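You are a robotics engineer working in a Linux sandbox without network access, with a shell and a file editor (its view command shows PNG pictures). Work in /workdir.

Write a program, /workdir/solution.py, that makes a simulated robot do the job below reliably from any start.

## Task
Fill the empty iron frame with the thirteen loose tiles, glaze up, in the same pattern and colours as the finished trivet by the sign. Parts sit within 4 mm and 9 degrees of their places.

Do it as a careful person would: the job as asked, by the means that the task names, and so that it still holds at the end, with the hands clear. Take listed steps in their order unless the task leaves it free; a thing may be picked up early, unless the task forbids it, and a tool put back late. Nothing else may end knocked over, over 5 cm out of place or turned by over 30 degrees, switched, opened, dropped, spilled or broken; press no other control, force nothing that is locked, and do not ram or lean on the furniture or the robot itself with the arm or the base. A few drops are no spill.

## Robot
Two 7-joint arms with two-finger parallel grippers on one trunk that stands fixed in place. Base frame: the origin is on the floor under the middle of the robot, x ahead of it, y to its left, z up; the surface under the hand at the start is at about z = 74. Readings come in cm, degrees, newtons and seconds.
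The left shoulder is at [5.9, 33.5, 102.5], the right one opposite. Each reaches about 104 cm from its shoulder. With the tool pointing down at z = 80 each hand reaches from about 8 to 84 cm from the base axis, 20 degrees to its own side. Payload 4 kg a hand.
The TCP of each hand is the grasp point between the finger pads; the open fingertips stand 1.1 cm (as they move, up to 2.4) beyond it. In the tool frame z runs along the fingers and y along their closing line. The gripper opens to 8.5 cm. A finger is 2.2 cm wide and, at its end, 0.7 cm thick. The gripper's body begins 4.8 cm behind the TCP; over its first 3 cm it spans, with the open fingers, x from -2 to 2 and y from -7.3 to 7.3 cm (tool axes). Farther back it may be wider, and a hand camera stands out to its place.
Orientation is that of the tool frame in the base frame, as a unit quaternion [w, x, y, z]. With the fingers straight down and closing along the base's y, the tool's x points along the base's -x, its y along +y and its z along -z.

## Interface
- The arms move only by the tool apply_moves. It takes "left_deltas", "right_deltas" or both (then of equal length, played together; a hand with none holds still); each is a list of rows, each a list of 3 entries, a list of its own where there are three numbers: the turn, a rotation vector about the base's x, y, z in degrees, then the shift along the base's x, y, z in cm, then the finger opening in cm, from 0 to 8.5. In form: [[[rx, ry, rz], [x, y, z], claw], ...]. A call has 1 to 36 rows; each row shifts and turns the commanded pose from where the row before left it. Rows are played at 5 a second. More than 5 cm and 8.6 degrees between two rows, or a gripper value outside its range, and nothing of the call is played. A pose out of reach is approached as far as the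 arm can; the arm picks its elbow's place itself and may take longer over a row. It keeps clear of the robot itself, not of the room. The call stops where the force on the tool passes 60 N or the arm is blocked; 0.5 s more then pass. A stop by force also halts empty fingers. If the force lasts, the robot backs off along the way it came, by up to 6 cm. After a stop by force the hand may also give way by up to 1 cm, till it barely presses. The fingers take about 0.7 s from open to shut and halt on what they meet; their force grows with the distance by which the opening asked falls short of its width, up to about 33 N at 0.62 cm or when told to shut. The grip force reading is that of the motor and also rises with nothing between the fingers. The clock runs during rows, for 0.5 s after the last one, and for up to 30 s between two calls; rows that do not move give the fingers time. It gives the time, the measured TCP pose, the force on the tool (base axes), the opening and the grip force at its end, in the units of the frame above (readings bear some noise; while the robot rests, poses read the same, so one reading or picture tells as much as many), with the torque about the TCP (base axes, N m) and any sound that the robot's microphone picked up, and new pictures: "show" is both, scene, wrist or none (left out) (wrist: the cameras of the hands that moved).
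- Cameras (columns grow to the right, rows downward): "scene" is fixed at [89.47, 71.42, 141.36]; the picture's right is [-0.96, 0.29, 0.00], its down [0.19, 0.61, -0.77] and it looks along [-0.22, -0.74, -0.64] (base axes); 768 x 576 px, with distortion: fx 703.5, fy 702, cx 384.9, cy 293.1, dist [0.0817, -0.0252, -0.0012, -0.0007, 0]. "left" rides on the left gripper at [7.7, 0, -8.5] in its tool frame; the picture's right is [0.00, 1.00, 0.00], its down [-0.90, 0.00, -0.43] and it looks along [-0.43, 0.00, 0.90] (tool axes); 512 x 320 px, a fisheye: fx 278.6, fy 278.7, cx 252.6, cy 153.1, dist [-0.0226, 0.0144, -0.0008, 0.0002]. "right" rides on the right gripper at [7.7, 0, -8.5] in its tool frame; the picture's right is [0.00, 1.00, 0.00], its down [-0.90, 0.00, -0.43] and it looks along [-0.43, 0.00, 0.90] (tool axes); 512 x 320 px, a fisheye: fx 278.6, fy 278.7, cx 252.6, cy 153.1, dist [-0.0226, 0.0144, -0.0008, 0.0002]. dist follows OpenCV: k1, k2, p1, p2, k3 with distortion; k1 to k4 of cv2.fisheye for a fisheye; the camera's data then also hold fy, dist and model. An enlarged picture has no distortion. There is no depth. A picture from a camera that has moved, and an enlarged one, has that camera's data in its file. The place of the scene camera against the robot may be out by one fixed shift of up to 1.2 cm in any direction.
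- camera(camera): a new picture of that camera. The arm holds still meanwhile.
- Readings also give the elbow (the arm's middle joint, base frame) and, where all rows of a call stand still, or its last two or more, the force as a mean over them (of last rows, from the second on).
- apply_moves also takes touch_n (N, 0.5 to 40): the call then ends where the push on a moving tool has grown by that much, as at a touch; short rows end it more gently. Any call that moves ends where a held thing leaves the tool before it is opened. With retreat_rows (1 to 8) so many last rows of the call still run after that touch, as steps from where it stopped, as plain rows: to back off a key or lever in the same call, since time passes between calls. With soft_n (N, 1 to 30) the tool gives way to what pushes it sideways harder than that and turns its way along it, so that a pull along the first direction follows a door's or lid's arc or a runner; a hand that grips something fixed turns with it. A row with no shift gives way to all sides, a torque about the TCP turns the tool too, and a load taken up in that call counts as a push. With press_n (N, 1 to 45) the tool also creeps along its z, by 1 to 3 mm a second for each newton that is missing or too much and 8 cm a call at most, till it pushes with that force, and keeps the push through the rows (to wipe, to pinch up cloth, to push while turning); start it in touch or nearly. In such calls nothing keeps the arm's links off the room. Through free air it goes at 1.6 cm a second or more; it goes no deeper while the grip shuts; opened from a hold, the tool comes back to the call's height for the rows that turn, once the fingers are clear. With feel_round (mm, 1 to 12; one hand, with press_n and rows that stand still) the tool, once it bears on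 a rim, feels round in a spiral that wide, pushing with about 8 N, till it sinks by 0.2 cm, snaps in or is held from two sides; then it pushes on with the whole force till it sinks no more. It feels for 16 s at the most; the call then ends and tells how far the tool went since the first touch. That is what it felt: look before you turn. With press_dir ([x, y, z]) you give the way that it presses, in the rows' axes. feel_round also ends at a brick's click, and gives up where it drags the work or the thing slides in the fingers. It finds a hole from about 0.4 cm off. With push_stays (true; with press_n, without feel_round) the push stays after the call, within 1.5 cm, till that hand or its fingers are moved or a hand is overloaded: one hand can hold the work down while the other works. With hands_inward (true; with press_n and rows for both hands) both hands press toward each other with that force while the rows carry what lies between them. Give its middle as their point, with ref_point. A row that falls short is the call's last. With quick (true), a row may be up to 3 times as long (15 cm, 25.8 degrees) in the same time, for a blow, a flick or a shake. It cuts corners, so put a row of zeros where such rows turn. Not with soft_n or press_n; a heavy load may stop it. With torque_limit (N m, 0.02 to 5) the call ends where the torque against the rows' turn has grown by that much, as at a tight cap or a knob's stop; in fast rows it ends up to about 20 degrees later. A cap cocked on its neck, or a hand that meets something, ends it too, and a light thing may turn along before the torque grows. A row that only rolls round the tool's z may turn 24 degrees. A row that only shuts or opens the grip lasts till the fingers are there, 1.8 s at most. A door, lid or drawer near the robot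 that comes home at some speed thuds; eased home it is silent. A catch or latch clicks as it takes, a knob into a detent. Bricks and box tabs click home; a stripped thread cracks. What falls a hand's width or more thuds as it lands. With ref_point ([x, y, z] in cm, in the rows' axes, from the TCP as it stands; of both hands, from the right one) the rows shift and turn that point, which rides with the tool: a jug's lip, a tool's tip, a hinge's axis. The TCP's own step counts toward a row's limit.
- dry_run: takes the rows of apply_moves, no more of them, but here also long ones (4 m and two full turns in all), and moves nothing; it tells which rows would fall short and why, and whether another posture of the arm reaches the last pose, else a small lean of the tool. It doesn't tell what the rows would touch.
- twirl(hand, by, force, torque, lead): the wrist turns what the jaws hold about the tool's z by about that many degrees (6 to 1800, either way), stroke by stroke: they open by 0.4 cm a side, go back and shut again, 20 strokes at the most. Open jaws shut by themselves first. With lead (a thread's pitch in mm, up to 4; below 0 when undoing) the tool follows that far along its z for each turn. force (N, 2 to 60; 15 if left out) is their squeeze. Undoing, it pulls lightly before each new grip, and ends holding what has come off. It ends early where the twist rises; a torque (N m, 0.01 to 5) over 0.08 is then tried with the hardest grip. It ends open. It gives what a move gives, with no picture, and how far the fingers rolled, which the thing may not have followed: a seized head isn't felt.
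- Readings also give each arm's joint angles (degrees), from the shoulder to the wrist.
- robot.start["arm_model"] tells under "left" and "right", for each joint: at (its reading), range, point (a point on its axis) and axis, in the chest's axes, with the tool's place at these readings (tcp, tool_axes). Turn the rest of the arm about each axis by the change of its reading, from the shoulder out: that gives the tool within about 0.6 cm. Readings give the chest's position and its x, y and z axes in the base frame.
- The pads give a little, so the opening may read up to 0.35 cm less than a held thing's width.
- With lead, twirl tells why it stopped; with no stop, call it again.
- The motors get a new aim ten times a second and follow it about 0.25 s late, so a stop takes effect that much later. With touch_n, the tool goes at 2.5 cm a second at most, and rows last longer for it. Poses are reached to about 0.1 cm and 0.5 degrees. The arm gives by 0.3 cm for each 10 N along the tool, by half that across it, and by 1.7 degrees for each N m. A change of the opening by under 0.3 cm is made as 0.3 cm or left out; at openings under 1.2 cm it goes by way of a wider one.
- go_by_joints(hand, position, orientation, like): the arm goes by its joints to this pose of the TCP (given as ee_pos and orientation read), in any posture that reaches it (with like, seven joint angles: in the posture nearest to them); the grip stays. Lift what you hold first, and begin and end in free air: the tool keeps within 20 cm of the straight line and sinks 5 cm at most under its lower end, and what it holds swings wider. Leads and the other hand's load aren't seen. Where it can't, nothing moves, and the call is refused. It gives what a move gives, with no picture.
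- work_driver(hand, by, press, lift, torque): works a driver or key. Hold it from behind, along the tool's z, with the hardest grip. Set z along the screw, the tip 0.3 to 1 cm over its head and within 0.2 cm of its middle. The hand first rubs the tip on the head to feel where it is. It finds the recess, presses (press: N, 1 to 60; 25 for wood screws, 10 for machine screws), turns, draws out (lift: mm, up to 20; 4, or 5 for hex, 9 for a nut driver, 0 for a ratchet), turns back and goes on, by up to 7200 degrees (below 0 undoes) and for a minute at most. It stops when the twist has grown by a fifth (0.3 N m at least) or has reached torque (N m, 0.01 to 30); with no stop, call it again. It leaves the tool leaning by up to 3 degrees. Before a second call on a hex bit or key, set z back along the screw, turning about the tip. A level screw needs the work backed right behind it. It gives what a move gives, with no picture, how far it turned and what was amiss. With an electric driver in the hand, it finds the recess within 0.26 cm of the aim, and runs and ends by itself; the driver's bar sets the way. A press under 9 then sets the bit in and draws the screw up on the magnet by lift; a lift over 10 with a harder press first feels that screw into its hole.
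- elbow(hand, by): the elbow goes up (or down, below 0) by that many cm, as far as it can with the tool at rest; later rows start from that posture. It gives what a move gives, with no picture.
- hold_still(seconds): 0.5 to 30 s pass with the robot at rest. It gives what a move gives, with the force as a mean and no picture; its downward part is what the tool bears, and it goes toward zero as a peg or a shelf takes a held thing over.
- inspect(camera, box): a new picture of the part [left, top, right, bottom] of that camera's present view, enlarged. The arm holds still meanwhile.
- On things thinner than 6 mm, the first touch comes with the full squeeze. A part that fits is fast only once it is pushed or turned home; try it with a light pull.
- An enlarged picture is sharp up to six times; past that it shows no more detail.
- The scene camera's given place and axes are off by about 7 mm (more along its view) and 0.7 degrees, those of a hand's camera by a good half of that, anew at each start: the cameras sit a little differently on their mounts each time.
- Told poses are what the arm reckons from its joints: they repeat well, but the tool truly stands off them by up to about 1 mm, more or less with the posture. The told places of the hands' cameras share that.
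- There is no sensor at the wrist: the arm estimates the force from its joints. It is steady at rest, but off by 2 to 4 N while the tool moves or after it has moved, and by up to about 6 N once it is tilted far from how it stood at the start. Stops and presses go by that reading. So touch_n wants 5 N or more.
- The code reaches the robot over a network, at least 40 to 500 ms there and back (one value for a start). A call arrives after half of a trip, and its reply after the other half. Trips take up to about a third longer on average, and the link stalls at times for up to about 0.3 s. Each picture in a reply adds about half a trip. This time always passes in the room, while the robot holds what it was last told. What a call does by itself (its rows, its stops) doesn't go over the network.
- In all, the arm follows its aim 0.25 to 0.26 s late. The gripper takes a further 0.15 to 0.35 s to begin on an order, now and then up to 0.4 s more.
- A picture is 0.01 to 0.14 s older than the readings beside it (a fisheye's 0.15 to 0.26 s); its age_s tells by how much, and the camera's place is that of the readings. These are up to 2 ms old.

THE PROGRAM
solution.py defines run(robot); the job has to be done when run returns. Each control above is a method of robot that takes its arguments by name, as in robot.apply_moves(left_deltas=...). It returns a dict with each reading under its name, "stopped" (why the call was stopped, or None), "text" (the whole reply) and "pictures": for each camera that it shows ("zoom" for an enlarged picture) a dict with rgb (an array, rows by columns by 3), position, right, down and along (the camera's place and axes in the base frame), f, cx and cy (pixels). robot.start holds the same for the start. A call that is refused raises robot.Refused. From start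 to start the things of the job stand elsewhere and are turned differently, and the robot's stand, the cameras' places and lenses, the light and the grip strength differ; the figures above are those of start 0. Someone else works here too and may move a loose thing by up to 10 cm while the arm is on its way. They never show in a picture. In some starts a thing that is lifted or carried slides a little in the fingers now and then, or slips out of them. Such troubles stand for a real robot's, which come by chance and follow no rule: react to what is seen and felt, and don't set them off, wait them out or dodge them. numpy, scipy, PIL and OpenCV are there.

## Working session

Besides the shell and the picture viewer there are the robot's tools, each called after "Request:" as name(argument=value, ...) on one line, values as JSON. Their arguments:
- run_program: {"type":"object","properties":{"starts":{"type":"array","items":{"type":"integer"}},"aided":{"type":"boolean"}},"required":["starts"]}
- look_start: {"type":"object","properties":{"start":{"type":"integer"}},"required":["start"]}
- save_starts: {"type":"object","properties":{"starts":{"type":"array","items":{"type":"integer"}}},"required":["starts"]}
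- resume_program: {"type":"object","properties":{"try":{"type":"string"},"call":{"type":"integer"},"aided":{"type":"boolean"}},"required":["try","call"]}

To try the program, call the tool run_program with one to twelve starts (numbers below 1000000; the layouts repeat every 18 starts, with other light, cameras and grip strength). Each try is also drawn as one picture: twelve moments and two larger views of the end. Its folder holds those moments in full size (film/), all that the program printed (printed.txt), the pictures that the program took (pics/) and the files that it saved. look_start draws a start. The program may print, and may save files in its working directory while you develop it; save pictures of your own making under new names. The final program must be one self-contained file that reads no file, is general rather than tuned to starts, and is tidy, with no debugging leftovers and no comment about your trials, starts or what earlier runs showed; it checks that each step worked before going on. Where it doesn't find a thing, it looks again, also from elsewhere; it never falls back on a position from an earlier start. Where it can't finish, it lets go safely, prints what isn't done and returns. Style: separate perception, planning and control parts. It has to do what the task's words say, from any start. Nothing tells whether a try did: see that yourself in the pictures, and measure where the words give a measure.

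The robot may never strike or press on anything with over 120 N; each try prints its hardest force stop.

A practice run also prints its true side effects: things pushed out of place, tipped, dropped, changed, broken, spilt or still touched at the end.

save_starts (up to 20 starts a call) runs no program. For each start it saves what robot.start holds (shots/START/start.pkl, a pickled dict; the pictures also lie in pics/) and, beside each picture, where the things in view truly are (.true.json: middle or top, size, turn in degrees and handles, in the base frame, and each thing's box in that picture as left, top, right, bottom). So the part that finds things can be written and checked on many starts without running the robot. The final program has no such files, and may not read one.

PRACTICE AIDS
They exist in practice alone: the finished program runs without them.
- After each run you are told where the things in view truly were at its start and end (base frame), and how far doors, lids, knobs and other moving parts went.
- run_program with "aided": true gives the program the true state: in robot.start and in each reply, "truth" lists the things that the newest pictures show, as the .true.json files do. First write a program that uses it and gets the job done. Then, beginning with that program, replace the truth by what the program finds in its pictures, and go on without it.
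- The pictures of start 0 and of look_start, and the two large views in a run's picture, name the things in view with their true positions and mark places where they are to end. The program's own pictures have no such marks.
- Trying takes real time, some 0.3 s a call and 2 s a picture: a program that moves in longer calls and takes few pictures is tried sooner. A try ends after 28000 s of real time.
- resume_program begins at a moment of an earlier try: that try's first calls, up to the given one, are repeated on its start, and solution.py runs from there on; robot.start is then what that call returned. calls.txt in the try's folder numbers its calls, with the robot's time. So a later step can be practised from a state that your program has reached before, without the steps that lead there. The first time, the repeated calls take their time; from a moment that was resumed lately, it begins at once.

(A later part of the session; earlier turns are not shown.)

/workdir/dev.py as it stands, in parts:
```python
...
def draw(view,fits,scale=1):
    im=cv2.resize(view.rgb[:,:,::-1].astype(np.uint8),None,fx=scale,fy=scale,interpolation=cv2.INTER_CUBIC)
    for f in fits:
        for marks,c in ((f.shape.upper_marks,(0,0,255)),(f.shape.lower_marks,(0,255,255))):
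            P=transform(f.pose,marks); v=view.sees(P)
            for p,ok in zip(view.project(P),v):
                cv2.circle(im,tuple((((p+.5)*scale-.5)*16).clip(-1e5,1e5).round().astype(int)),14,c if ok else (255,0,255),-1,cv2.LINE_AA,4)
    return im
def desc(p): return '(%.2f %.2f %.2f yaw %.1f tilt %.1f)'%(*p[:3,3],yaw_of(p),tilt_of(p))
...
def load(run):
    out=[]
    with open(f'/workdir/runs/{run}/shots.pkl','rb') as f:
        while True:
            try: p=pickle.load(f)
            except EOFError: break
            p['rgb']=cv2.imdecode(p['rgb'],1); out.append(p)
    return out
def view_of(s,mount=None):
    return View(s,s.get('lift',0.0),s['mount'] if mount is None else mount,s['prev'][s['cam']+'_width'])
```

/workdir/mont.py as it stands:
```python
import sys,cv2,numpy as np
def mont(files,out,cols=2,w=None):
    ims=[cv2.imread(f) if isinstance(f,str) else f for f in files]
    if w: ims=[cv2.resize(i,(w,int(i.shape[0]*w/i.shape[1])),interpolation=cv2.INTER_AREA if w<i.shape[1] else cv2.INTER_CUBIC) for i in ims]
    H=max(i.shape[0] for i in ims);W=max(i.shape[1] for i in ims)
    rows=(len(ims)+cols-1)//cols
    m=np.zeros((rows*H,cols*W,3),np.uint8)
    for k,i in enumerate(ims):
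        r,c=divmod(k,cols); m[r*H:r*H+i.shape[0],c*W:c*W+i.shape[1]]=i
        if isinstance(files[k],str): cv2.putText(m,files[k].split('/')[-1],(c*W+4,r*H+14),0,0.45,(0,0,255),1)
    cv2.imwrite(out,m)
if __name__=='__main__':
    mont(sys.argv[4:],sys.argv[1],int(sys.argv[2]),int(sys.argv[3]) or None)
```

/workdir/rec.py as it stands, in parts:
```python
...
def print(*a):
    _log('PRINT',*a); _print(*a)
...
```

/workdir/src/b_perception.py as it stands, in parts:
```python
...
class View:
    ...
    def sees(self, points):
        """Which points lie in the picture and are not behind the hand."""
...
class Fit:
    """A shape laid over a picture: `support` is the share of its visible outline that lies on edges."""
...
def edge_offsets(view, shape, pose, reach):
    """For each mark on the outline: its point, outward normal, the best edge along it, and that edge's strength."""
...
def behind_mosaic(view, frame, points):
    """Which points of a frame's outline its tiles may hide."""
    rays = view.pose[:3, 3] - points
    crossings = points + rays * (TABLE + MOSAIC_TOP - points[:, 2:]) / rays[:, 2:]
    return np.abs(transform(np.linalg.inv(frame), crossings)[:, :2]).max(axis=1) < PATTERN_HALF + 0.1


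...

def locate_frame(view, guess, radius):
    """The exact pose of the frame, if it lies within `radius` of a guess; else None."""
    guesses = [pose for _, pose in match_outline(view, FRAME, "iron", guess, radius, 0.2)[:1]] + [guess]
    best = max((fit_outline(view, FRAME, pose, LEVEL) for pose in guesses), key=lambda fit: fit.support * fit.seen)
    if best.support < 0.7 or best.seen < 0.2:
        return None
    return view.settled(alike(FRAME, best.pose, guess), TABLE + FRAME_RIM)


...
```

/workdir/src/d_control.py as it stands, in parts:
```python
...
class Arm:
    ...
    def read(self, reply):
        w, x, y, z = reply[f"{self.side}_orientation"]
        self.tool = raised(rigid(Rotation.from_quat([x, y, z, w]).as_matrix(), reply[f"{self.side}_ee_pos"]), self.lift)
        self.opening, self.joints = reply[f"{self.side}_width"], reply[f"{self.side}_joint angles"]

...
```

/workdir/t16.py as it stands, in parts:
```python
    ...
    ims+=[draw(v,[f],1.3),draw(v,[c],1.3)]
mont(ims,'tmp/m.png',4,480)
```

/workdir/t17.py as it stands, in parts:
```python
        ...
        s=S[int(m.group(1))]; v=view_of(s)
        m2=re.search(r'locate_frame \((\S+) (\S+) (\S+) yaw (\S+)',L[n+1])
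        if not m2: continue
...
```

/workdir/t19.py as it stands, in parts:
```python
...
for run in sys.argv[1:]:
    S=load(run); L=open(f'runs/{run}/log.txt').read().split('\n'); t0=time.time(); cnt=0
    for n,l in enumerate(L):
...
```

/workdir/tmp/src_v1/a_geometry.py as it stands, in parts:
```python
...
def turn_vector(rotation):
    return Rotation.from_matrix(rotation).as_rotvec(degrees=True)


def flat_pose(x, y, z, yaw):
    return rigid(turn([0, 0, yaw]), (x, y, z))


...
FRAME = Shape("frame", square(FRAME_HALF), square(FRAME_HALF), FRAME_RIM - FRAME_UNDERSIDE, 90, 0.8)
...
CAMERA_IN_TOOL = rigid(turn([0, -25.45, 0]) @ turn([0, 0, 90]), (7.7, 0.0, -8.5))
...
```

Request:
run_program(starts=[3,5,7,9,13,14], aided=true)

```text
start 3: the program ran to its end; ended at 1777 s after 630 calls; force stops 0; side effects: none; picture: runs/009_start3/film.png
truly, at the start (base frame, cm): empty iron frame middle [65.2, 3.6, 75.1], turned -92.0 degrees; star tile middle [81.6, 2.5, 74.8], turned 18.0 degrees; green petal tile middle [58.3, 23.1, 74.8], turned 7.0 degrees; green petal tile middle [67.7, -19.4, 74.8], turned 15.0 degrees; green petal tile middle [77.0, 25.7, 74.8], turned 172.0 degrees; green petal tile middle [50.3, -1.1, 74.8], turned 89.0 degrees; blue petal tile middle [67.4, -11.3, 74.8], turned 90.0 degrees; blue petal tile middle [71.1, 33.2, 74.8], turned -63.0 degrees; blue petal tile middle [51.9, -15.0, 74.8], turned 75.0 degrees; blue petal tile middle [66.6, 16.9, 74.8], turned 54.0 degrees; corner tile middle [57.7, 33.2, 74.8], turned 60.0 degrees; corner tile middle [57.2, -27.5, 74.8], turned -178.0 degrees; corner tile middle [85.0, 15.4, 74.8], turned 49.0 degrees; corner tile middle [77.8, -18.7, 74.8], turned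 87.0 degrees
truly, at the end (base frame, cm): empty iron frame middle [65.2, 3.6, 75.1], turned -92.0 degrees; star tile middle [65.2, 3.6, 76.2], turned -3.0 degrees; green petal tile middle [64.7, 15.8, 75.7], turned 27.0 degrees; green petal tile middle [65.1, -1.0, 76.2], turned -95.0 degrees; green petal tile middle [60.6, 3.7, 76.2], turned 180.0 degrees; green petal tile middle [65.4, 8.2, 76.2], turned 87.0 degrees; blue petal tile middle [61.9, 0.4, 76.2], turned -139.0 degrees; blue petal tile middle [68.3, 0.3, 76.2], turned -50.0 degrees; blue petal tile middle [62.2, 7.0, 76.2], turned 132.0 degrees; blue petal tile middle [68.4, 6.6, 76.2], turned 42.0 degrees; corner tile middle [67.8, 11.6, 74.8], turned 39.0 degrees; corner tile middle [61.5, 0.2, 76.2], turned 177.0 degrees; corner tile middle [68.8, 6.9, 76.2], turned -3.0 degrees; corner tile middle [61.7, 7.3, 76.2], turned 87.0 degrees
Setback: test drop.
Setback: the right arm fell short of its goal.
Setback: the right arm fell short of its goal.
Setback: the white corner met something over its place.
Setback: the fingers met something on their way to the white corner.
Setback: test drop.
Setback: the green petal is not where it was.
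Setback: the green petal is not where it was.
Setback: the green petal is not where it was.
Setback: the green petal is not where it was.
Setback: the green petal is not where it was.
Setback: the fingers met something on their way to the green petal.
Setback: the fingers met something on their way to the green petal.
Not done. Not in place: white corner, green petal.

start 5: the program ran to its end; ended at 1263 s after 430 calls; force stops 0; side effects: none; picture: runs/009_start5/film.png
truly, at the start (base frame, cm): empty iron frame middle [68.8, 4.6, 75.1], turned -92.0 degrees; star tile middle [81.8, -11.0, 74.8], turned 45.0 degrees; green petal tile middle [58.7, 19.9, 74.8], turned 33.0 degrees; green petal tile middle [74.0, -16.6, 74.8], turned -1.0 degrees; green petal tile middle [78.5, 31.7, 74.8], turned -177.0 degrees; green petal tile middle [55.9, -10.3, 74.8], turned 79.0 degrees; blue petal tile middle [64.3, -8.6, 74.8], turned 54.0 degrees; blue petal tile middle [64.3, 28.0, 74.8], turned -23.0 degrees; blue petal tile middle [63.8, -18.3, 74.8], turned 86.0 degrees; blue petal tile middle [66.7, 16.8, 74.8], turned 76.0 degrees; corner tile middle [55.3, 33.4, 74.8], turned 70.0 degrees; corner tile middle [61.3, -25.9, 74.8], turned 180.0 degrees; corner tile middle [77.9, 19.8, 74.8], turned 42.0 degrees; corner tile middle [74.8, -26.7, 74.8], turned 93.0 degrees
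truly, at the end (base frame, cm): empty iron frame middle [68.8, 4.6, 75.1], turned -92.0 degrees; star tile middle [77.9, -3.2, 76.0], turned -5.0 degrees; green petal tile middle [58.7, 19.9, 74.8], turned 33.0 degrees; green petal tile middle [74.0, -16.6, 74.8], turned -1.0 degrees; green petal tile middle [78.5, 31.7, 74.8], turned -177.0 degrees; green petal tile middle [55.9, -10.3, 74.8], turned 79.0 degrees; blue petal tile middle [64.3, -8.6, 74.8], turned 54.0 degrees; blue petal tile middle [64.3, 28.0, 74.8], turned -23.0 degrees; blue petal tile middle [63.8, -18.3, 74.8], turned 86.0 degrees; blue petal tile middle [70.2, 21.6, 74.8], turned 92.0 degrees; corner tile middle [65.5, 8.3, 76.2], turned 87.0 degrees; corner tile middle [72.2, 1.0, 76.2], turned -93.0 degrees; corner tile middle [72.5, 11.1, 75.4], turned -36.0 degrees; corner tile middle [65.2, 1.3, 76.2], turned 177.0 degrees
Setback: test drop.
Setback: test drop.
Setback: the left arm fell short of its goal.
Setback: the right arm fell short of its goal.
Setback: the left arm fell short of its goal.
Setback: the right arm fell short of its goal.
Setback: the left arm fell short of its goal.
Setback: the right arm fell short of its goal.
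Setback: the left arm fell short of its goal.
Setback: the right arm fell short of its goal.
Setback: a tile has left its place in the frame.
Setback: the right arm fell short of its goal.
Setback: the left arm fell short of its goal.
Setback: the right arm fell short of its goal.
Not done. Not in place: white corner, yellow star, green petal, blue petal, green petal, blue petal, green petal, blue petal, green petal, blue petal.

start 7: the program ran to its end; ended at 909 s after 339 calls; force stops 0; side effects: none; picture: runs/009_start7/film.png
truly, at the start (base frame, cm): empty iron frame middle [65.9, 6.6, 75.1], turned -88.0 degrees; star tile middle [81.3, -10.6, 74.8], turned 24.0 degrees; green petal tile middle [49.4, 6.6, 74.8], turned 14.0 degrees; green petal tile middle [66.7, -16.8, 74.8], turned 18.0 degrees; green petal tile middle [76.1, 27.6, 74.8], turned 173.0 degrees; green petal tile middle [54.5, -8.5, 74.8], turned 157.0 degrees; blue petal tile middle [69.4, -9.7, 74.8], turned 74.0 degrees; blue petal tile middle [61.1, 22.5, 74.8], turned -82.0 degrees; blue petal tile middle [55.5, -19.4, 74.8], turned 107.0 degrees; blue petal tile middle [69.0, 20.8, 74.8], turned 54.0 degrees; corner tile middle [62.7, 36.6, 74.8], turned 87.0 degrees; corner tile middle [60.0, -28.3, 74.8], turned 158.0 degrees; corner tile middle [78.5, 13.0, 74.8], turned 24.0 degrees; corner tile middle [79.6, -24.5, 74.8], turned 107.0 degrees
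truly, at the end (base frame, cm): empty iron frame middle [65.9, 6.6, 75.1], turned -88.0 degrees; star tile middle [81.3, -10.6, 74.8], turned 24.0 degrees; green petal tile middle [49.4, 6.6, 74.8], turned 14.0 degrees; green petal tile middle [66.7, -16.8, 74.8], turned 18.0 degrees; green petal tile middle [76.1, 27.6, 74.8], turned 173.0 degrees; green petal tile middle [54.6, -8.4, 74.8], turned 157.0 degrees; blue petal tile middle [69.4, -9.7, 74.8], turned 74.0 degrees; blue petal tile middle [61.1, 22.5, 74.8], turned -82.0 degrees; blue petal tile middle [55.5, -19.4, 74.8], turned 107.0 degrees; blue petal tile middle [69.0, 20.8, 74.8], turned 54.0 degrees; corner tile middle [62.3, 10.0, 76.2], turned 92.0 degrees; corner tile middle [62.9, 3.1, 76.2], turned -178.0 degrees; corner tile middle [75.8, 10.8, 76.4], turned 17.0 degrees; corner tile middle [69.3, 10.2, 76.2], turned 3.0 degrees
Setback: the frame has moved.
Setback: the frame has moved.
Setback: test drop.
Setback: the left arm was stopped: stopped in row 5 (left hand): the held thing left the tool; the commanded pose is now the measured one.
Setback: the left arm fell short of its goal.
Setback: the left arm fell short of its goal.
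Setback: the left arm fell short of its goal.
Setback: the left arm fell short of its goal.
Setback: the left arm fell short of its goal.
Setback: the left arm fell short of its goal.
Setback: the left arm fell short of its goal.
Setback: the left arm fell short of its goal.
Setback: the left arm fell short of its goal.
Not done. Not in place: white corner, yellow star, green petal, blue petal, green petal, blue petal, green petal, blue petal, green petal, blue petal.

start 9: the program ran to its end; ended at 1033 s after 547 calls; force stops 0; side effects: none; picture: runs/009_start9/film.png
truly, at the start (base frame, cm): empty iron frame middle [69.9, 4.3, 75.1], turned -91.0 degrees; star tile middle [77.6, -8.6, 74.8], turned 42.0 degrees; green petal tile middle [52.9, 10.5, 74.8], turned 34.0 degrees; green petal tile middle [67.4, -19.1, 74.8], turned 8.0 degrees; green petal tile middle [76.0, 27.0, 74.8], turned 165.0 degrees; green petal tile middle [57.4, -8.1, 74.8], turned 87.0 degrees; blue petal tile middle [68.4, -11.1, 74.8], turned 48.0 degrees; blue petal tile middle [61.1, 21.9, 74.8], turned -22.0 degrees; blue petal tile middle [46.7, -5.1, 74.8], turned 73.0 degrees; blue petal tile middle [69.1, 16.9, 74.8], turned 73.0 degrees; corner tile middle [53.7, 37.5, 74.8], turned 48.0 degrees; corner tile middle [52.7, -28.2, 74.8], turned -176.0 degrees; corner tile middle [85.2, 16.1, 74.8], turned -3.0 degrees; corner tile middle [68.5, -27.9, 74.8], turned 124.0 degrees
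truly, at the end (base frame, cm): empty iron frame middle [69.9, 4.3, 75.1], turned -91.0 degrees; star tile middle [69.9, 4.3, 76.2], turned 43.0 degrees; green petal tile middle [69.8, -0.3, 76.2], turned -90.0 degrees; green petal tile middle [74.3, 4.1, 76.2], turned -1.0 degrees; green petal tile middle [70.1, 8.9, 76.2], turned 90.0 degrees; green petal tile middle [65.2, 4.2, 76.2], turned 180.0 degrees; blue petal tile middle [73.3, 7.4, 76.2], turned 44.0 degrees; blue petal tile middle [73.1, 0.8, 76.2], turned -45.0 degrees; blue petal tile middle [66.5, 1.1, 76.2], turned -135.0 degrees; blue petal tile middle [66.6, 7.6, 76.2], turned 134.0 degrees; corner tile middle [66.4, 7.9, 76.2], turned 90.0 degrees; corner tile middle [73.4, 0.5, 76.2], turned -91.0 degrees; corner tile middle [73.6, 7.7, 76.2], turned -1.0 degrees; corner tile middle [66.2, 0.8, 76.2], turned 179.0 degrees
Setback: the frame has moved.
Setback: the frame has moved.
Setback: test drop.
Setback: test drop.
Setback: test drop.
Setback: test drop.
Done.

start 13: the program ran to its end; ended at 1206 s after 492 calls; force stops 0; side effects: none; picture: runs/009_start13/film.png
truly, at the start (base frame, cm): empty iron frame middle [65.3, 5.9, 75.1], turned -88.0 degrees; star tile middle [80.3, -10.0, 74.8], turned 54.0 degrees; green petal tile middle [57.4, 22.9, 74.8], turned 11.0 degrees; green petal tile middle [72.9, -21.6, 74.8], turned 34.0 degrees; green petal tile middle [75.6, 20.7, 74.8], turned 174.0 degrees; green petal tile middle [58.1, -6.9, 74.8], turned 132.0 degrees; blue petal tile middle [65.5, -10.5, 74.8], turned 89.0 degrees; blue petal tile middle [70.0, 27.6, 74.8], turned -26.0 degrees; blue petal tile middle [45.9, -12.7, 74.8], turned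 87.0 degrees; blue petal tile middle [67.4, 18.7, 74.8], turned 86.0 degrees; corner tile middle [58.2, 39.3, 74.8], turned 87.0 degrees; corner tile middle [62.2, -28.3, 74.8], turned 169.0 degrees; corner tile middle [81.6, 8.6, 74.8], turned 2.0 degrees; corner tile middle [82.5, -22.0, 74.8], turned 118.0 degrees
truly, at the end (base frame, cm): empty iron frame middle [64.4, 5.2, 75.1], turned -88.0 degrees; star tile middle [62.0, 2.3, 76.2], turned 87.0 degrees; green petal tile middle [69.1, 5.4, 76.2], turned 4.0 degrees; green petal tile middle [72.9, -21.6, 74.8], turned 34.0 degrees; green petal tile middle [75.6, 20.7, 74.8], turned 174.0 degrees; green petal tile middle [58.1, -6.9, 74.8], turned 132.0 degrees; blue petal tile middle [60.7, -1.8, 77.8], turned -171.0 degrees; blue petal tile middle [67.9, 2.2, 76.2], turned -43.0 degrees; blue petal tile middle [60.9, 7.8, 76.2], turned 135.0 degrees; blue petal tile middle [67.4, 8.7, 76.2], turned 47.0 degrees; corner tile middle [67.9, 9.0, 76.2], turned 2.0 degrees; corner tile middle [60.9, 1.4, 76.2], turned -178.0 degrees; corner tile middle [68.2, 1.8, 76.2], turned -88.0 degrees; corner tile middle [60.6, 8.3, 76.2], turned 92.0 degrees
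Setback: test drop.
Setback: the fingers did not close on the white corner as they should.
Setback: test drop.
Setback: test drop.
Setback: test drop.
Setback: the blue petal did not go down into its place.
Not done. Not in place: yellow star, green petal, blue petal, green petal, blue petal, green petal.

start 14: the program ran to its end; ended at 1185 s after 517 calls; force stops 0; side effects: none; picture: runs/009_start14/film.png
truly, at the start (base frame, cm): empty iron frame middle [67.6, 3.5, 75.1], turned -87.0 degrees; star tile middle [79.5, -11.5, 74.8], turned 15.0 degrees; green petal tile middle [50.0, 6.1, 74.8], turned 21.0 degrees; green petal tile middle [70.6, -20.0, 74.8], turned 2.0 degrees; green petal tile middle [78.1, 23.6, 74.8], turned 167.0 degrees; green petal tile middle [53.9, -11.0, 74.8], turned 88.0 degrees; blue petal tile middle [66.1, -12.6, 74.8], turned 105.0 degrees; blue petal tile middle [57.1, 26.5, 74.8], turned -35.0 degrees; blue petal tile middle [55.8, -19.6, 74.8], turned 117.0 degrees; blue petal tile middle [65.3, 16.3, 74.8], turned 56.0 degrees; corner tile middle [61.5, 37.3, 74.8], turned 73.0 degrees; corner tile middle [66.7, -28.8, 74.8], turned -148.0 degrees; corner tile middle [81.3, 14.8, 74.8], turned 39.0 degrees; corner tile middle [88.9, -20.4, 74.8], turned 128.0 degrees
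truly, at the end (base frame, cm): empty iron frame middle [67.6, 3.5, 75.1], turned -87.0 degrees; star tile middle [67.6, 3.6, 76.2], turned 2.0 degrees; green petal tile middle [50.0, 6.1, 74.8], turned 21.0 degrees; green petal tile middle [70.6, -20.0, 74.8], turned 2.0 degrees; green petal tile middle [78.1, 23.6, 74.8], turned 167.0 degrees; green petal tile middle [56.3, -1.8, 75.7], turned 138.0 degrees; blue petal tile middle [66.1, -12.6, 74.8], turned 105.0 degrees; blue petal tile middle [71.3, 0.5, 76.2], turned -45.0 degrees; blue petal tile middle [64.3, 6.7, 76.2], turned 138.0 degrees; blue petal tile middle [70.7, 6.8, 76.2], turned 48.0 degrees; corner tile middle [64.0, 7.0, 76.2], turned 93.0 degrees; corner tile middle [64.9, -0.1, 76.2], turned -86.0 degrees; corner tile middle [74.7, 11.3, 74.8], turned 4.0 degrees; corner tile middle [71.0, 7.2, 76.2], turned 4.0 degrees
Setback: test drop.
Setback: test drop.
Setback: test drop.
Setback: the fingers met something on their way to the white corner.
Setback: the white corner is not where it was.
Setback: the fingers did not close on the white corner as they should.
Setback: the white corner is not where it was.
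Setback: the white corner does not lie well in its place.
Setback: test drop.
Setback: a tile has left its place in the frame.
Setback: a tile has left its place in the frame.
Setback: a tile has left its place in the frame.
Not done. Not in place: white corner, white corner, white corner, yellow star, green petal, blue petal, green petal, green petal, blue petal, green petal.
```

```bash
cd /workdir; cat > sumlog.sh <<'E'
#!/bin/bash
grep -E "^(MOVE|NO MOVE|SURVEYED|PRINT|TESTDROP|TRUTH)" runs/$1/log.txt | sed 's/ tilt 0.0//g; s/ yaw / y/g; s/ tilt / t/g; s/ trivet ([^)]*)//; s/ 75.60//g; s/ 77.00//g; s/ 76.30//; s/ tile//g; s/Setback: //' | cut -c1-${2:-200}
E
chmod +x sumlog.sh; ./sumlog.sh 009_start3 | grep -v "^MOVE.*petal.*SLOT" | head -60
```

```text
TRUTH odd []
SURVEYED frame (65.04 3.56 y87.5) open 13 loose 13 unseen [] odd []
MOVE white corner (55.95 -28.80 y-178.5) right lean 0 pinch 180 w 1.93 cost 0.1 SLOT (60.03 -1.02 y177.5)
MOVE white corner (76.75 -17.40 y84.9) right lean 12 pinch -90 w 1.93 cost 1.2 SLOT (60.61 8.65 y87.6)
MOVE white corner (57.07 34.97 y58.5) left lean 0 pinch 0 w 1.93 cost 0.3 SLOT (70.22 8.22 y-2.4)
TESTDROP white corner off [-2.1  4.4] at (67.84 12.47 79.35 y-5.8 t0.2)
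PRINT test drop.
TRUTH odd [('corner', [65.9, 13.6, 77.4], 18.0, 90)]
PRINT the right arm fell short of its goal.
TRUTH odd [('corner', [65.9, 13.6, 77.4], 18.0, 90)]
PRINT the right arm fell short of its goal.
TRUTH odd [('corner', [67.0, 11.3, 76.6], 23.0, 37)]
SURVEYED frame (65.21 3.62 y87.6) open 11 loose 11 unseen [] odd []
MOVE white corner (84.72 17.06 y49.8) left lean 30 pinch -90 w 1.93 cost 2.7 ASIDE (60.00 34.00 y90.5)
MOVE white corner (60.00 34.00 y90.5) left lean 0 pinch 0 w 1.93 cost 0.6 SLOT (70.21 8.21 y-2.4)
PRINT the white corner met something over its place.
TRUTH odd [('corner', [66.7, 11.9, 76.4], 13.0, 33)]
SURVEYED frame (65.04 3.57 y87.4) open 11 loose 11 unseen [] odd []
MOVE white corner (56.03 34.16 y0.0) left lean 0 pinch 0 w 1.93 cost 0.7 SLOT (70.05 8.15 y-2.6)
MOVE yellow star (81.43 2.56 y16.9) left lean 20 pinch -22 w 5.43 cost 2.4 SLOT (65.02 3.55 y-2.5)
MOVE blue petal (66.23 16.96 y48.8) left lean 45 pinch -135 w 3.75 cost 6.5 ASIDE (66.00 22.00 y124.1)
MOVE white corner (67.11 13.22 y8.8) left lean 0 pinch 0 w 1.93 cost 2.5 ASIDE (50.00 14.00 y-23.9)
PRINT the fingers met something on their way to the white corner.
TRUTH odd []
SURVEYED frame (65.03 3.57 y87.5) open 6 loose 6 unseen [] odd []
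TESTDROP green petal off [-5.   8.5] at (64.43 11.86 79.42 y-5.4 t0.3)
PRINT test drop.
TRUTH odd [('green petal', [64.8, 15.5, 75.7], 19.0, 77)]
SURVEYED frame (65.06 3.55 y87.5) open 4 loose 4 unseen [] odd []
MOVE green petal (64.28 15.87 y-158.6) left lean 30 pinch 90 w 4.71 cost 8.9 ASIDE (64.00 20.00 y-103.1)
PRINT the green petal is not where it was.
TRUTH odd [('green petal', [64.8, 15.5, 75.7], 19.0, 77)]
SURVEYED frame (65.03 3.56 y87.4) open 2 loose 2 unseen [] odd []
MOVE green petal (64.30 15.97 y-146.4) left lean 0 pinch 90 w 4.71 cost 5.1 ASIDE (64.00 20.00 y-103.1)
PRINT the green petal is not where it was.
TRUTH odd [('green petal', [64.8, 15.5, 75.7], 19.0, 77)]
SURVEYED frame (65.03 3.58 y87.5) open 2 loose 2 unseen [] odd []
MOVE green petal (64.39 15.92 y-158.6) left lean 30 pinch 90 w 4.71 cost 8.9 ASIDE (64.00 20.00 y-103.1)
PRINT the green petal is not where it was.
TRUTH odd [('green petal', [64.8, 15.5, 75.7], 19.0, 77)]
SURVEYED frame (65.03 3.59 y87.5) open 2 loose 2 unseen [] odd []
MOVE green petal (64.37 16.02 y-158.6) left lean 30 pinch 90 w 4.71 cost 8.9 ASIDE (64.00 20.00 y-103.1)
PRINT the green petal is not where it was.
TRUTH odd [('green petal', [64.8, 15.5, 75.7], 19.0, 77)]
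SURVEYED frame (65.03 3.58 y87.4) open 2 loose 2 unseen [] odd []
MOVE green petal (64.37 15.92 y-158.6) left lean 35 pinch 90 w 4.71 cost 9.3 ASIDE (64.00 20.00 y-103.1)
PRINT the green petal is not where it was.
TRUTH odd [('green petal', [64.8, 15.5, 75.7], 19.0, 77)]
SURVEYED frame (65.05 3.57 y87.5) open 2 loose 2 unseen [] odd []
MOVE green petal (64.23 15.84 y-158.6) left lean 35 pinch 90 w 4.71 cost 9.3 ASIDE (64.00 20.00 y-103.1)
PRINT the fingers met something on their way to the green petal.
TRUTH odd [('green petal', [64.8, 15.5, 75.7], 19.0, 77)]
SURVEYED frame (65.07 3.59 y87.5) open 2 loose 2 unseen [] odd []
MOVE green petal (64.34 15.89 y-158.6) left lean 35 pinch 90 w 4.71 cost 10.0 ASIDE (64.00 20.00 y-103.1)
PRINT the fingers met something on their way to the green petal.
TRUTH odd [('green petal', [64.7, 15.8, 75.7], 27.0, 90)]
SURVEYED frame (65.06 3.57 y87.5) open 2 loose 1 unseen ['green'] odd []
NO MOVE; open 2 loose ['white corner(67.81 13.42 y38.0)']
PRINT Not done. Not in place: white corner, green petal.
```

```bash
cd /workdir && for r in 3 5 7; do grep -h "out of reach" runs/009_start$r/log.txt | head -4 | cut -c1-330; done; grep -h -B3 "frame has moved" runs/009_start7/log.txt runs/009_start9/log.txt | cut -c1-200
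```

```text
  [123] t=401.0 travel<look_down r [30.6, -17.4, 90.2] err [4.94, 6.66, 8.54] [-0.2, 0.0, -14.4] J[-50, 54, 21, -86] w=8.53 F=[2.9, 0.4, 3.0] right hand out of reach, approached as far as the arm can: row 3 (row 3: joint 4 at its end (1 is at the shoul
  [162] t=603.1 travel<look_down r [32.1, -30.3, 88.1] err [6.54, -6.45, 6.46] [-3.3, 9.2, -10.5] J[-8, -12, 18, 26] w=8.53 F=[1.8, -1.0, 2.6] right hand out of reach, approached as far as the arm can: row 5 (row 5: joint 4 at its end (1 is at the shoul
  [162] t=399.1 travel<pick l [78.5, -2.7, 81.0] err [-1.53, 0.48, 1.28] [-3.8, -29.6, -4.6] J[-24, 20, 80, 7] w=6.85 F=[0.2, -0.5, 2.2] left hand out of reach, approached as far as the arm can: row 2 (row 2: joint 4 at its end (1 is at the should
  [187] t=480.5 travel<pick r [78.9, -3.2, 81.0] err [-1.18, 0.43, 1.22] [-3.5, -23.6, -4.0] J[-16, 13, 84, -10] w=6.85 F=[1.5, -0.2, 0.2] right hand out of reach, approached as far as the arm can: row 2 (row 2: joint 4 at its end (1 is at the shoul
  [188] t=482.9 travel<rise r [78.6, -3.2, 84.3] err [-0.31, -0.05, -0.82] [-0.1, -0.4, -0.0] J[-6, 4, 87, -9] w=6.85 F=[0.1, 0.8, 2.2] right hand out of reach, approached as far as the arm can: row 3 (row 3: joint 4 at its end (1 is at the shoul
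  [210] t=552.7 travel<pick l [78.4, -2.6, 81.0] err [-1.59, 0.57, 1.32] [-3.8, -29.1, -4.9] J[-5, 1, 81, 8] w=6.85 F=[0.3, -1.6, 1.8] left hand out of reach, approached as far as the arm can: row 2 (row 2: joint 4 at its end (1 is at the should
  [225] t=565.2 travel<pick l [78.3, 11.8, 80.9] err [-1.58, -0.49, 2.04] [8.2, -26.5, 0.3] J[21, -36, 92, 61] w=3.33 F=[0.2, -0.7, -0.5] left hand out of reach, approached as far as the arm can: row 1 (row 1: joint 4 at its end (1 is at the should
  [226] t=567.3 travel<rise l [78.0, 11.9, 84.5] err [-0.26, 0.05, -1.23] [-0.2, -0.4, 0.1] J[25, -40, 95, 60] w=3.33 F=[1.4, 0.5, -0.8] left hand out of reach, approached as far as the arm can: row 4 (row 4: joint 4 at its end (1 is at the should
  [239] t=608.3 travel<pick l [78.2, 11.9, 81.0] err [-1.59, -0.49, 2.12] [7.9, -26.5, 0.5] J[-18, 2, 91, 61] w=3.36 F=[-0.2, -0.4, -0.5] left hand out of reach, approached as far as the arm can: row 2 (row 2: joint 4 at its end (1 is at the should
  [240] t=610.1 travel<rise l [77.9, 11.8, 84.5] err [-0.29, -0.04, -1.18] [-0.0, -0.2, 0.2] J[-15, 0, 94, 60] w=3.36 F=[1.4, -0.6, -1.2] left hand out of reach, approached as far as the arm can: row 4 (row 4: joint 4 at its end (1 is at the should
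  [45] t=119.9 travel<carry r [59.4, -30.6, 81.2] err [-0.01, 0.04, -0.02] [0.0, 0.0, 0.0] J[-8, 8, 50, -31] w=1.92 F=[-0.1, -1.1, 0.6] 
  [46] t=123.3 travel<carry r [63.2, 0.6, 81.2] err [-0.02, 0.01, -0.04] [0.1, 0.2, -0.0] J[-12, 11, 71, -34] w=1.92 F=[0.4, -2.1, 0.6] 
  [47] picture 16 place f=282
PRINT Setback: the frame has moved.
--
  [73] t=200.1 travel<carry l [60.2, 36.7, 81.2] err [-0.02, 0.0, 0.03] [0.0, 0.0, 0.0] J[34, -30, 56, -60] w=1.92 F=[-0.7, -0.2, -0.4] 
  [74] t=203.6 travel<carry l [69.5, 12.8, 81.2] err [0.06, 0.02, -0.03] [-0.3, -0.2, 0.3] J[15, -14, 71, -12] w=1.92 F=[-0.2, -0.1, -1.3] 
  [75] picture 25 place f=338
PRINT Setback: the frame has moved.
--
  [62] t=129.8 travel<carry r [50.5, -27.9, 81.2] err [0.04, 0.01, 0.01] [0.0, 0.0, 0.0] J[18, 2, 41, -100] w=1.93 F=[0.7, 0.7, 0.0] 
  [63] t=133.1 travel<carry r [73.2, -2.0, 81.2] err [-0.07, -0.1, -0.05] [-0.0, -0.1, -0.4] J[-8, 15, 64, -35] w=1.93 F=[-0.5, -0.4, 1.1] 
  [64] picture 21 place f=332
PRINT Setback: the frame has moved.
--
  [90] t=190.6 travel<carry l [55.5, 39.2, 81.2] err [0.03, 0.03, -0.05] [0.0, 0.0, 0.0] J[-1, 1, 45, 48] w=1.93 F=[2.0, 2.0, -1.0] 
  [91] t=193.8 travel<carry l [67.1, 10.2, 81.2] err [0.02, 0.01, -0.02] [0.2, -0.1, 0.1] J[10, -9, 68, -14] w=1.93 F=[1.0, -0.1, -0.6] 
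  [92] picture 30 place f=274
PRINT Setback: the frame has moved.
```

```bash
cd /workdir && for r in 3 5 7 9 13 14; do echo == $r; grep -E "^(TESTDROP|TRUTH|SURVEYED)|left the tool|slipped" runs/009_start$r/log.txt | grep -v "^  \[" | grep -A2 -E "^TESTDROP|left the tool|slipped" | grep -v "^--" | sed 's/ tilt 0.0//g; s/ yaw / y/g; s/ tilt / t/g; s/ trivet ([^)]*)//; s/ 75.60//g; s/ 77.00//g; s/ 76.30//; s/ tile//g; s/Setback: //; s/SURVEYED frame ([^)]*)//' | cut -c1-200; done
```

```text
== 3
TESTDROP white corner off [-2.1  4.4] at (67.84 12.47 79.35 y-5.8 t0.2)
TRUTH odd [('corner', [65.9, 13.6, 77.4], 18.0, 90)]
TRUTH odd [('corner', [65.9, 13.6, 77.4], 18.0, 90)]
TESTDROP green petal off [-5.   8.5] at (64.43 11.86 79.42 y-5.4 t0.3)
TRUTH odd [('green petal', [64.8, 15.5, 75.7], 19.0, 77)]
 open 4 loose 4 unseen [] odd []
== 5
TESTDROP white corner off [0.8 2.3] at (74.28 11.49 79.35 y-10.3 t0.9)
TRUTH odd [('corner', [72.5, 11.1, 75.4], -36.0, 46)]
 open 10 loose 10 unseen [] odd ['white corner(72.91 11.78 77.23 y-27.1 t46.2)']
TESTDROP yellow star off [ 6.8 -8.2] at (75.71 -3.60 79.42 y-47.1 t15.3)
TRUTH odd [('star', [77.9, -3.2, 76.0], -5.0, 35), ('corner', [72.5, 11.1, 75.4], -36.0, 46)]
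 open 10 loose 10 unseen [] odd ['white corner(72.92 11.79 77.39 y-27.3 t46.8)']
== 7
TESTDROP white corner off [  5.2 -10.6] at (65.95 2.25 79.33 y46.0 t9.3)
TRUTH odd [('corner', [66.2, 0.8, 77.5], 43.0, 25)]
 open 12 loose 12 unseen [] odd ['white corner(66.39 2.88 77.95 y43.1 t25.3)']
PRINT the left arm was stopped: stopped in row 5 (left hand): the held thing left the tool; the commanded pose is now the measured one.
TRUTH odd [('corner', [75.8, 10.8, 76.4], 17.0, 32)]
 open 10 loose 10 unseen [] odd []
== 9
TESTDROP blue petal off [-1.  -3.8] at (72.29 3.49 79.38 y47.4 t1.7)
TRUTH odd [('blue petal', [72.0, 3.6, 77.8], 48.0, 0)]
 open 8 loose 8 unseen [] odd ['blue petal(71.95 3.48 78.60 y48.1)']
TESTDROP blue petal off [-4.6 -2.9] at (62.19 4.48 79.43 y135.6 t0.3)
TRUTH odd []
 open 8 loose 8 unseen [] odd []
TESTDROP blue petal off [-1.5 -0.6] at (65.07 0.57 79.44 y-137.9 t0.4)
TRUTH odd [('blue petal', [65.1, 0.5, 77.8], -137.0, 0)]
 open 8 loose 8 unseen [] odd ['white corner(65.38 -0.54 y178.8)', 'blue petal(65.08 0.46 78.60 y-137.3)']
TESTDROP blue petal off [-5.2  9. ] at (67.77 10.02 79.39 y-45.2 t0.5)
TRUTH odd [('blue petal', [67.9, 9.9, 77.8], -46.0, 0)]
 open 6 loose 6 unseen [] odd ['blue petal(67.84 9.93 78.60 y-45.7)']
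== 13
TESTDROP white corner off [-0.9  2.1] at (69.06 13.02 79.40 y2.4 t0.2)
TRUTH odd [('corner', [67.2, 12.5, 75.4], -31.0, 46)]
 open 11 loose 11 unseen [] odd ['white corner(67.81 13.20 77.32 y-21.2 t46.3)']
TESTDROP white corner off [0.9 0.6] at (71.32 1.93 79.37 y-86.3 t0.7)
TRUTH odd [('corner', [67.1, 13.0, 75.4], -41.0, 49), ('corner', [69.9, 3.7, 76.7], -93.0, 9)]
 open 11 loose 11 unseen [] odd ['white corner(71.06 2.42 77.76 y-92.4 t8.6)', 'white corner(67.70 13.54 77.28 y-30.0 t49.0)']
TESTDROP blue petal off [ 0.6 -2.5] at (62.66 0.11 79.40 y-131.7 t0.3)
TRUTH odd [('blue petal', [62.2, 2.3, 77.1], -145.0, 46), ('corner', [67.1, 13.0, 75.4], -41.0, 49)]
 open 9 loose 9 unseen [] odd ['blue petal(62.01 2.90 77.57 y-138.4 t45.9)', 'white corner(67.71 13.54 77.29 y-30.0 t48.9)']
TESTDROP blue petal off [-0.1 -0.2] at (62.05 8.79 79.34 y136.8 t0.3)
TRUTH odd [('blue petal', [62.2, 2.3, 77.1], -145.0, 46), ('corner', [67.1, 13.0, 75.4], -41.0, 49)]
 open 8 loose 8 unseen [] odd ['blue petal(62.25 3.04 77.59 y-138.2 t45.9)', 'white corner(67.70 13.57 77.29 y-30.0 t49.0)']
== 14
TESTDROP white corner off [3.3 2.9] at (75.83 11.69 79.38 y11.1 t2.6)
TRUTH odd []
 open 11 loose 11 unseen [] odd []
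TESTDROP blue petal off [-0.7 -1.7] at (63.75 -1.30 79.43 y-135.5 t0.3)
TRUTH odd [('blue petal', [63.9, -1.1, 77.8], -143.0, 0)]
 open 10 loose 10 unseen [] odd ['white corner(63.42 -1.30 y-178.1)', 'blue petal(63.97 -0.99 78.60 y-143.6)']
TESTDROP white corner off [-1.2 -4.6] at (62.20 -5.51 79.49 y161.0 t0.1)
TRUTH odd [('corner', [61.9, -10.8, 74.8], 145.0, 180)]
 open 10 loose 10 unseen [] odd ['white corner(61.53 -9.08 75.35 y55.6 t22.9)']
TESTDROP green petal off [-6.2 -8.7] at (61.51 -0.60 79.42 y77.8 t0.2)
TRUTH odd [('green petal', [56.3, -1.8, 75.7], 138.0, 90), ('corner', [64.9, -0.1, 76.2], -86.0, 180)]
 open 7 loose 7 unseen [] odd ['white corner(64.05 -1.54 76.35 y-175.8 t9.3)']
```

```bash
cd /workdir && grep -B4 "^PRINT.*left the tool" runs/009_start7/log.txt | cut -c1-150; grep -B14 "^PRINT.*left the tool" runs/009_start7/log.txt | grep -E "MOVE|locate_tile" | cut -c1-150; cat > t20.py <<'E'
from dev import *
import re
ims=[]
for run,k in (('009_start7',16),('009_start7',25),('009_start9',21),('009_start9',30)):
    S=load(run); L=open(f'runs/{run}/log.txt').read().split('\n')
    n=[n for n,l in enumerate(L) if f'picture {k} place' in l][0]
    l=[l for l in L[:n] if 'locate_frame' in l][-1]
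    fr=flat_pose(*map(float,re.search(r'locate_frame \((\S+) (\S+) (\S+) yaw (\S+)',l).groups()))
    v=view_of(S[k])
    points,_,off,st=edge_offsets(v,FRAME,fr,.5); vis=v.sees(points)&~behind_mosaic(v,fr,points)
    ax=np.abs(FRAME.mark_directions[:,0])>.5
    print(run,k,st[vis&ax],st[vis&~ax])
    ims.append(draw(v,[Fit(FRAME,fr,0,0)],1.3))
mont(ims,'tmp/m.png',2,640)
E
python3 t20.py
```

```text
  [206] t=521.0 feel_to<pick l [76.9, 15.2, 77.4] err [-0.01, -0.02, -0.02] [0.0, 0.0, -0.2] J[40, -33, 64, -28] w=3.36 F=[-1.0, 0.4, -0.1] 
  [207] t=522.9 set_claw<pick l [76.9, 15.2, 77.4]  J[40, -33, 64, -28] w=1.92 F=[-0.9, 0.6, -0.1] 
  [208] t=525.0 travel<carry l [76.9, 15.2, 81.2] err [0.05, 0.06, 0.03] [0.0, 0.0, 0.0] J[40, -31, 68, -29] w=1.92 F=[-1.1, 0.1, -0.7] 
  [209] t=526.8 travel<carry l [75.4, 11.6, 81.2] err [3.54, 7.79, 0.07] [-0.1, -0.2, 78.4] J[29, -28, 60, 6] w=1.2 F=[-0.1, 0.9, 0.1] stopped in row 
PRINT Setback: the left arm was stopped: stopped in row 5 (left hand): the held thing left the tool; the commanded pose is now the measured one.
    locate_tile white corner (60.93 11.33 77.00 yaw 91.7 tilt 0.0) from (60.95 11.40 77.00 yaw 91.5 tilt 0.0) 1.00/0.74 1.00/0.74 1.00/0.74 1.00/0.74
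MOVE white corner (78.93 14.93 75.60 yaw 23.4 tilt 0.0) left lean 12 pinch 0 w 1.93 cost 2.0 SLOT (70.80 2.05 77.00 yaw -88.5 tilt 0.0)
    locate_tile white corner (78.98 14.82 75.60 yaw 24.0 tilt 0.0) from (78.93 14.93 75.60 yaw 23.4 tilt 0.0) 1.00/1.00 1.00/1.00 1.00/1.00 1.00/1.00
009_start7 16 [0.81 0.83 0.83 0.81 0.75 0.69 0.69 0.7  0.69 0.69 0.7  0.74 0.65] [0.31 0.36 0.47 0.   0.   0.   0.   0.   0.   0.   0.   0.   0.   0.53 0.   0.18 0.15 0.  ]
009_start7 25 [0.65 0.76 0.8  0.81 0.79 0.77 0.4  0.74 0.74 0.81 0.81 0.81 0.71] [0.   0.   0.31 0.33 0.26 0.25 0.27 0.27 0.24 0.21 0.3  0.22 0.19 0.19 0.18 0.17 0.27 0.  ]
009_start9 21 [0.59 0.37 0.25 0.2  0.23 0.22 0.24 0.2  0.23 0.24 0.27 0.24 0.27 0.24 0.3  0.32 0.38 0.79] [0.84 0.83 0.82 0.72 0.34 0.82 0.84 0.84 0.83 0.68 0.78]
009_start9 30 [0.   0.   0.   0.   0.   0.   0.   0.   0.   0.   0.   0.   0.   0.   0.   0.33 0.26 0.24] [0.5  0.58 0.5  0.47 0.47 0.49 0.45 0.42 0.5  0.74 0.79 0.8  0.76 0.74]
```

View /workdir/tmp/m.png

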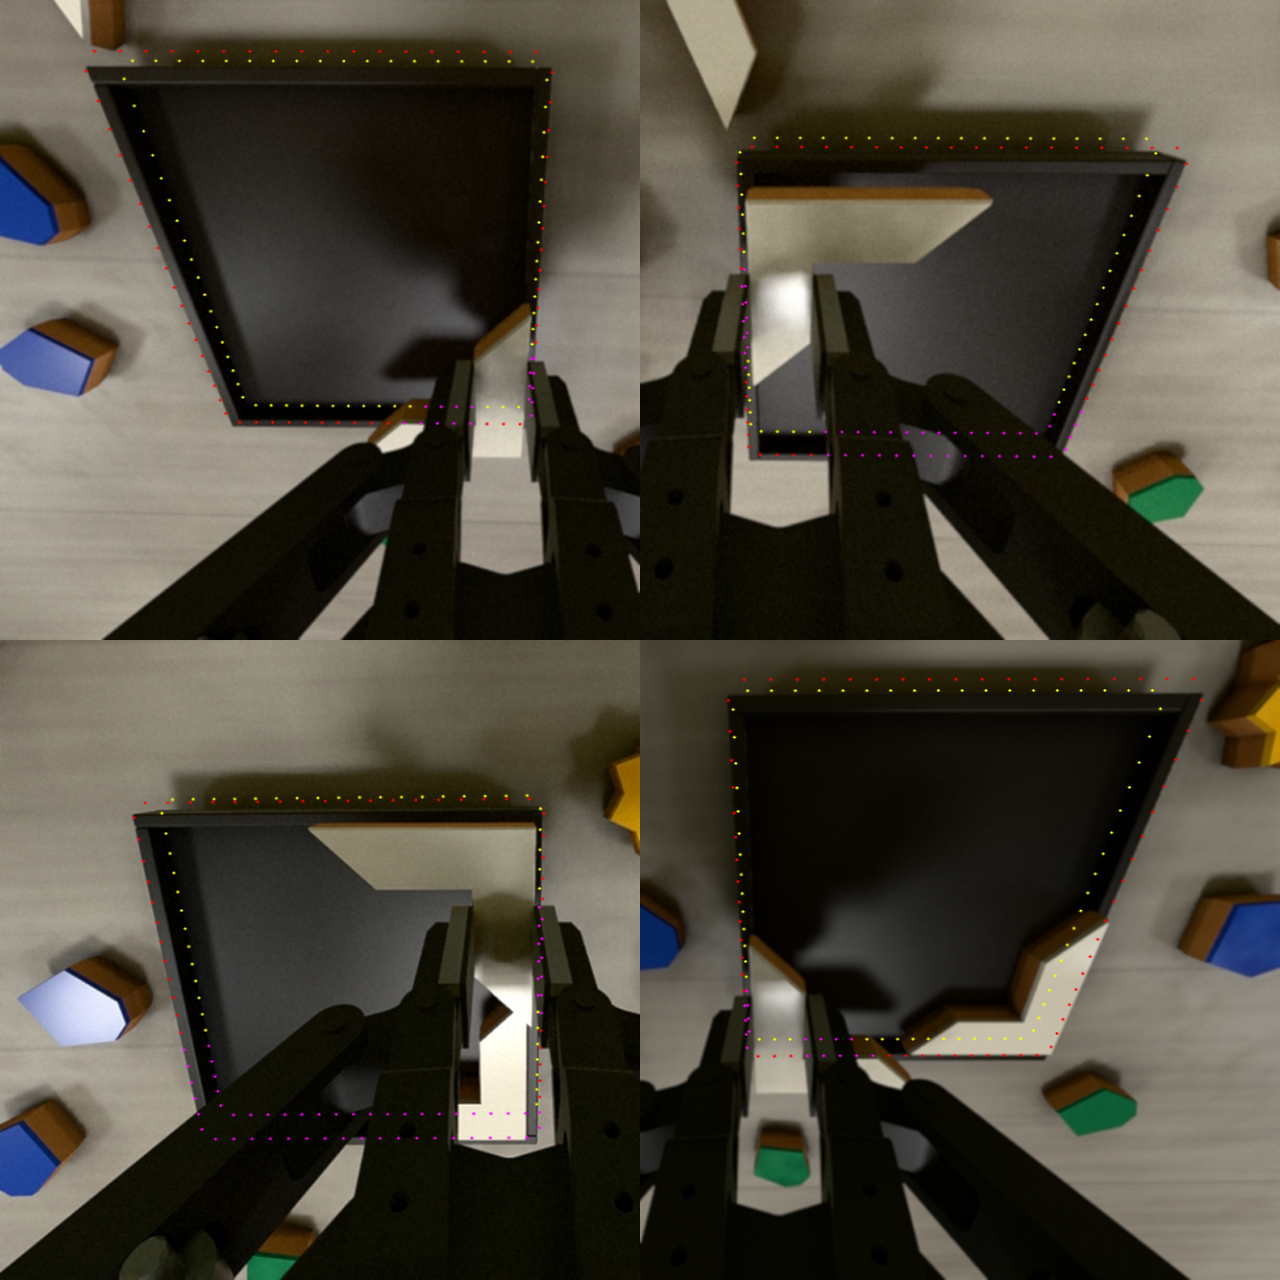

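```bash
cd /workdir && cat > t21.py <<'E'
from dev import *
import re
for run,ks in (('009_start7',(16,25)),('009_start9',(21,30)),('008_start0',(18,23,28))):
    S=load(run); L=open(f'runs/{run}/log.txt').read().split('\n')
    for k in ks:
        s=S[k]; v=view_of(s)
        n=[n for n,l in enumerate(L) if f'picture {k} place' in l][0]
        l=[l for l in L[:n] if 'locate_frame' in l][-1]
        fr=flat_pose(*map(float,re.search(r'locate_frame \((\S+) (\S+) (\S+) yaw (\S+)',l).groups()))
        tf=[t for t in s['truth'] if t['name']=='empty iron frame'][0]
        nom=s['tool']@CAMERA_IN_TOOL
        print(run,k,s['box'],s['rgb'].shape,'f %.1f c %.1f %.1f'%(s['f'],s['cx'],s['cy']),'axis rot',turn_vector(nom[:3,:3].T@v.told[:3,:3]),'mount',s['mount'][:3,3],turn_vector(s['mount'][:3,:3]),'lift %.2f'%s['lift'])
        print('    overhead',desc(fr),'truth',tf['centre'],tf['yaw'],'eye',v.pose[:3,3],{k:x for k,x in s.items() if k in('age_s','fy','dist','model')})
E
python3 t21.py
```

```text
009_start7 16 [13, 0, 350, 306] (512, 512, 3) f 282.3 c 395.2 256.0 axis rot [ 0.08 -0.08  0.01] mount [-0.22 -0.03 -0.43] [ 0.24 -0.09 -0.33] lift -0.04
    overhead (66.44 6.64 76.30 yaw 1.3 tilt 0.0) truth [65.9, 6.6, 75.1] -88.0 eye [71.23  0.95 90.01] {'age_s': 0.172}
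009_start7 25 [176, 53, 467, 320] (512, 512, 3) f 338.4 c 110.2 182.2 axis rot [ 0.05 -0.15  0.01] mount [ 0.07 -0.02 -0.51] [-0.03 -0.69 -0.08] lift -0.02
    overhead (66.26 6.76 76.30 yaw 1.5 tilt 0.0) truth [65.9, 6.6, 75.1] -88.0 eye [77.2  13.1  90.17] {'age_s': 0.205}
009_start9 21 [37, 64, 333, 320] (512, 512, 3) f 332.1 c 397.6 173.3 axis rot [ 0.06 -0.09 -0.11] mount [-0.12 -0.18 -0.43] [-0.19 -0.34  0.33] lift -0.05
    overhead (70.45 4.18 76.30 yaw 88.5 tilt 0.0) truth [69.9, 4.3, 75.1] -91.0 eye [79.33 -2.02 91.46] {'age_s': 0.247}
009_start9 30 [157, 0, 497, 308] (512, 512, 3) f 274.0 c 111.0 253.8 axis rot [0.02 0.03 0.02] mount [-0.06 -0.04 -0.06] [-0.28  0.28  0.28] lift -0.08
    overhead (70.25 4.19 76.30 yaw 88.8 tilt 0.0) truth [69.9, 4.3, 75.1] -91.0 eye [74.72 10.08 89.69] {'age_s': 0.182}
008_start0 18 [156, 0, 492, 314] (512, 512, 3) f 276.4 c 116.0 246.9 axis rot [-0.12  0.02  0.05] mount [ 0.23 -0.39  0.42] [-0.28 -0.24  0.08] lift 0.07
    overhead (68.02 4.98 76.30 yaw 89.8 tilt 0.0) truth [68.0, 5.0, 75.1] -90.0 eye [62.45  7.38 90.67] {'age_s': 0.179}
008_start0 23 [28, 63, 332, 320] (512, 512, 3) f 314.9 c 405.0 175.7 axis rot [-0.02 -0.1  -0.02] mount [ 0.23 -0.39  0.42] [-0.28 -0.24  0.08] lift 0.07
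    overhead (68.00 4.99 76.30 yaw 89.8 tilt 0.0) truth [68.0, 5.0, 75.1] -90.0 eye [77.1  -1.24 90.58] {'age_s': 0.169}
008_start0 28 [153, 0, 497, 310] (512, 512, 3) f 270.0 c 114.8 251.5 axis rot [-0.05 -0.03 -0.01] mount [ 0.16 -0.07  0.22] [-0.26  0.11  0.13] lift 0.01
    overhead (67.85 5.03 76.30 yaw 89.9 tilt 0.0) truth [68.0, 5.0, 75.1] -90.0 eye [72.09 10.9  89.49] {'age_s': 0.24}
```

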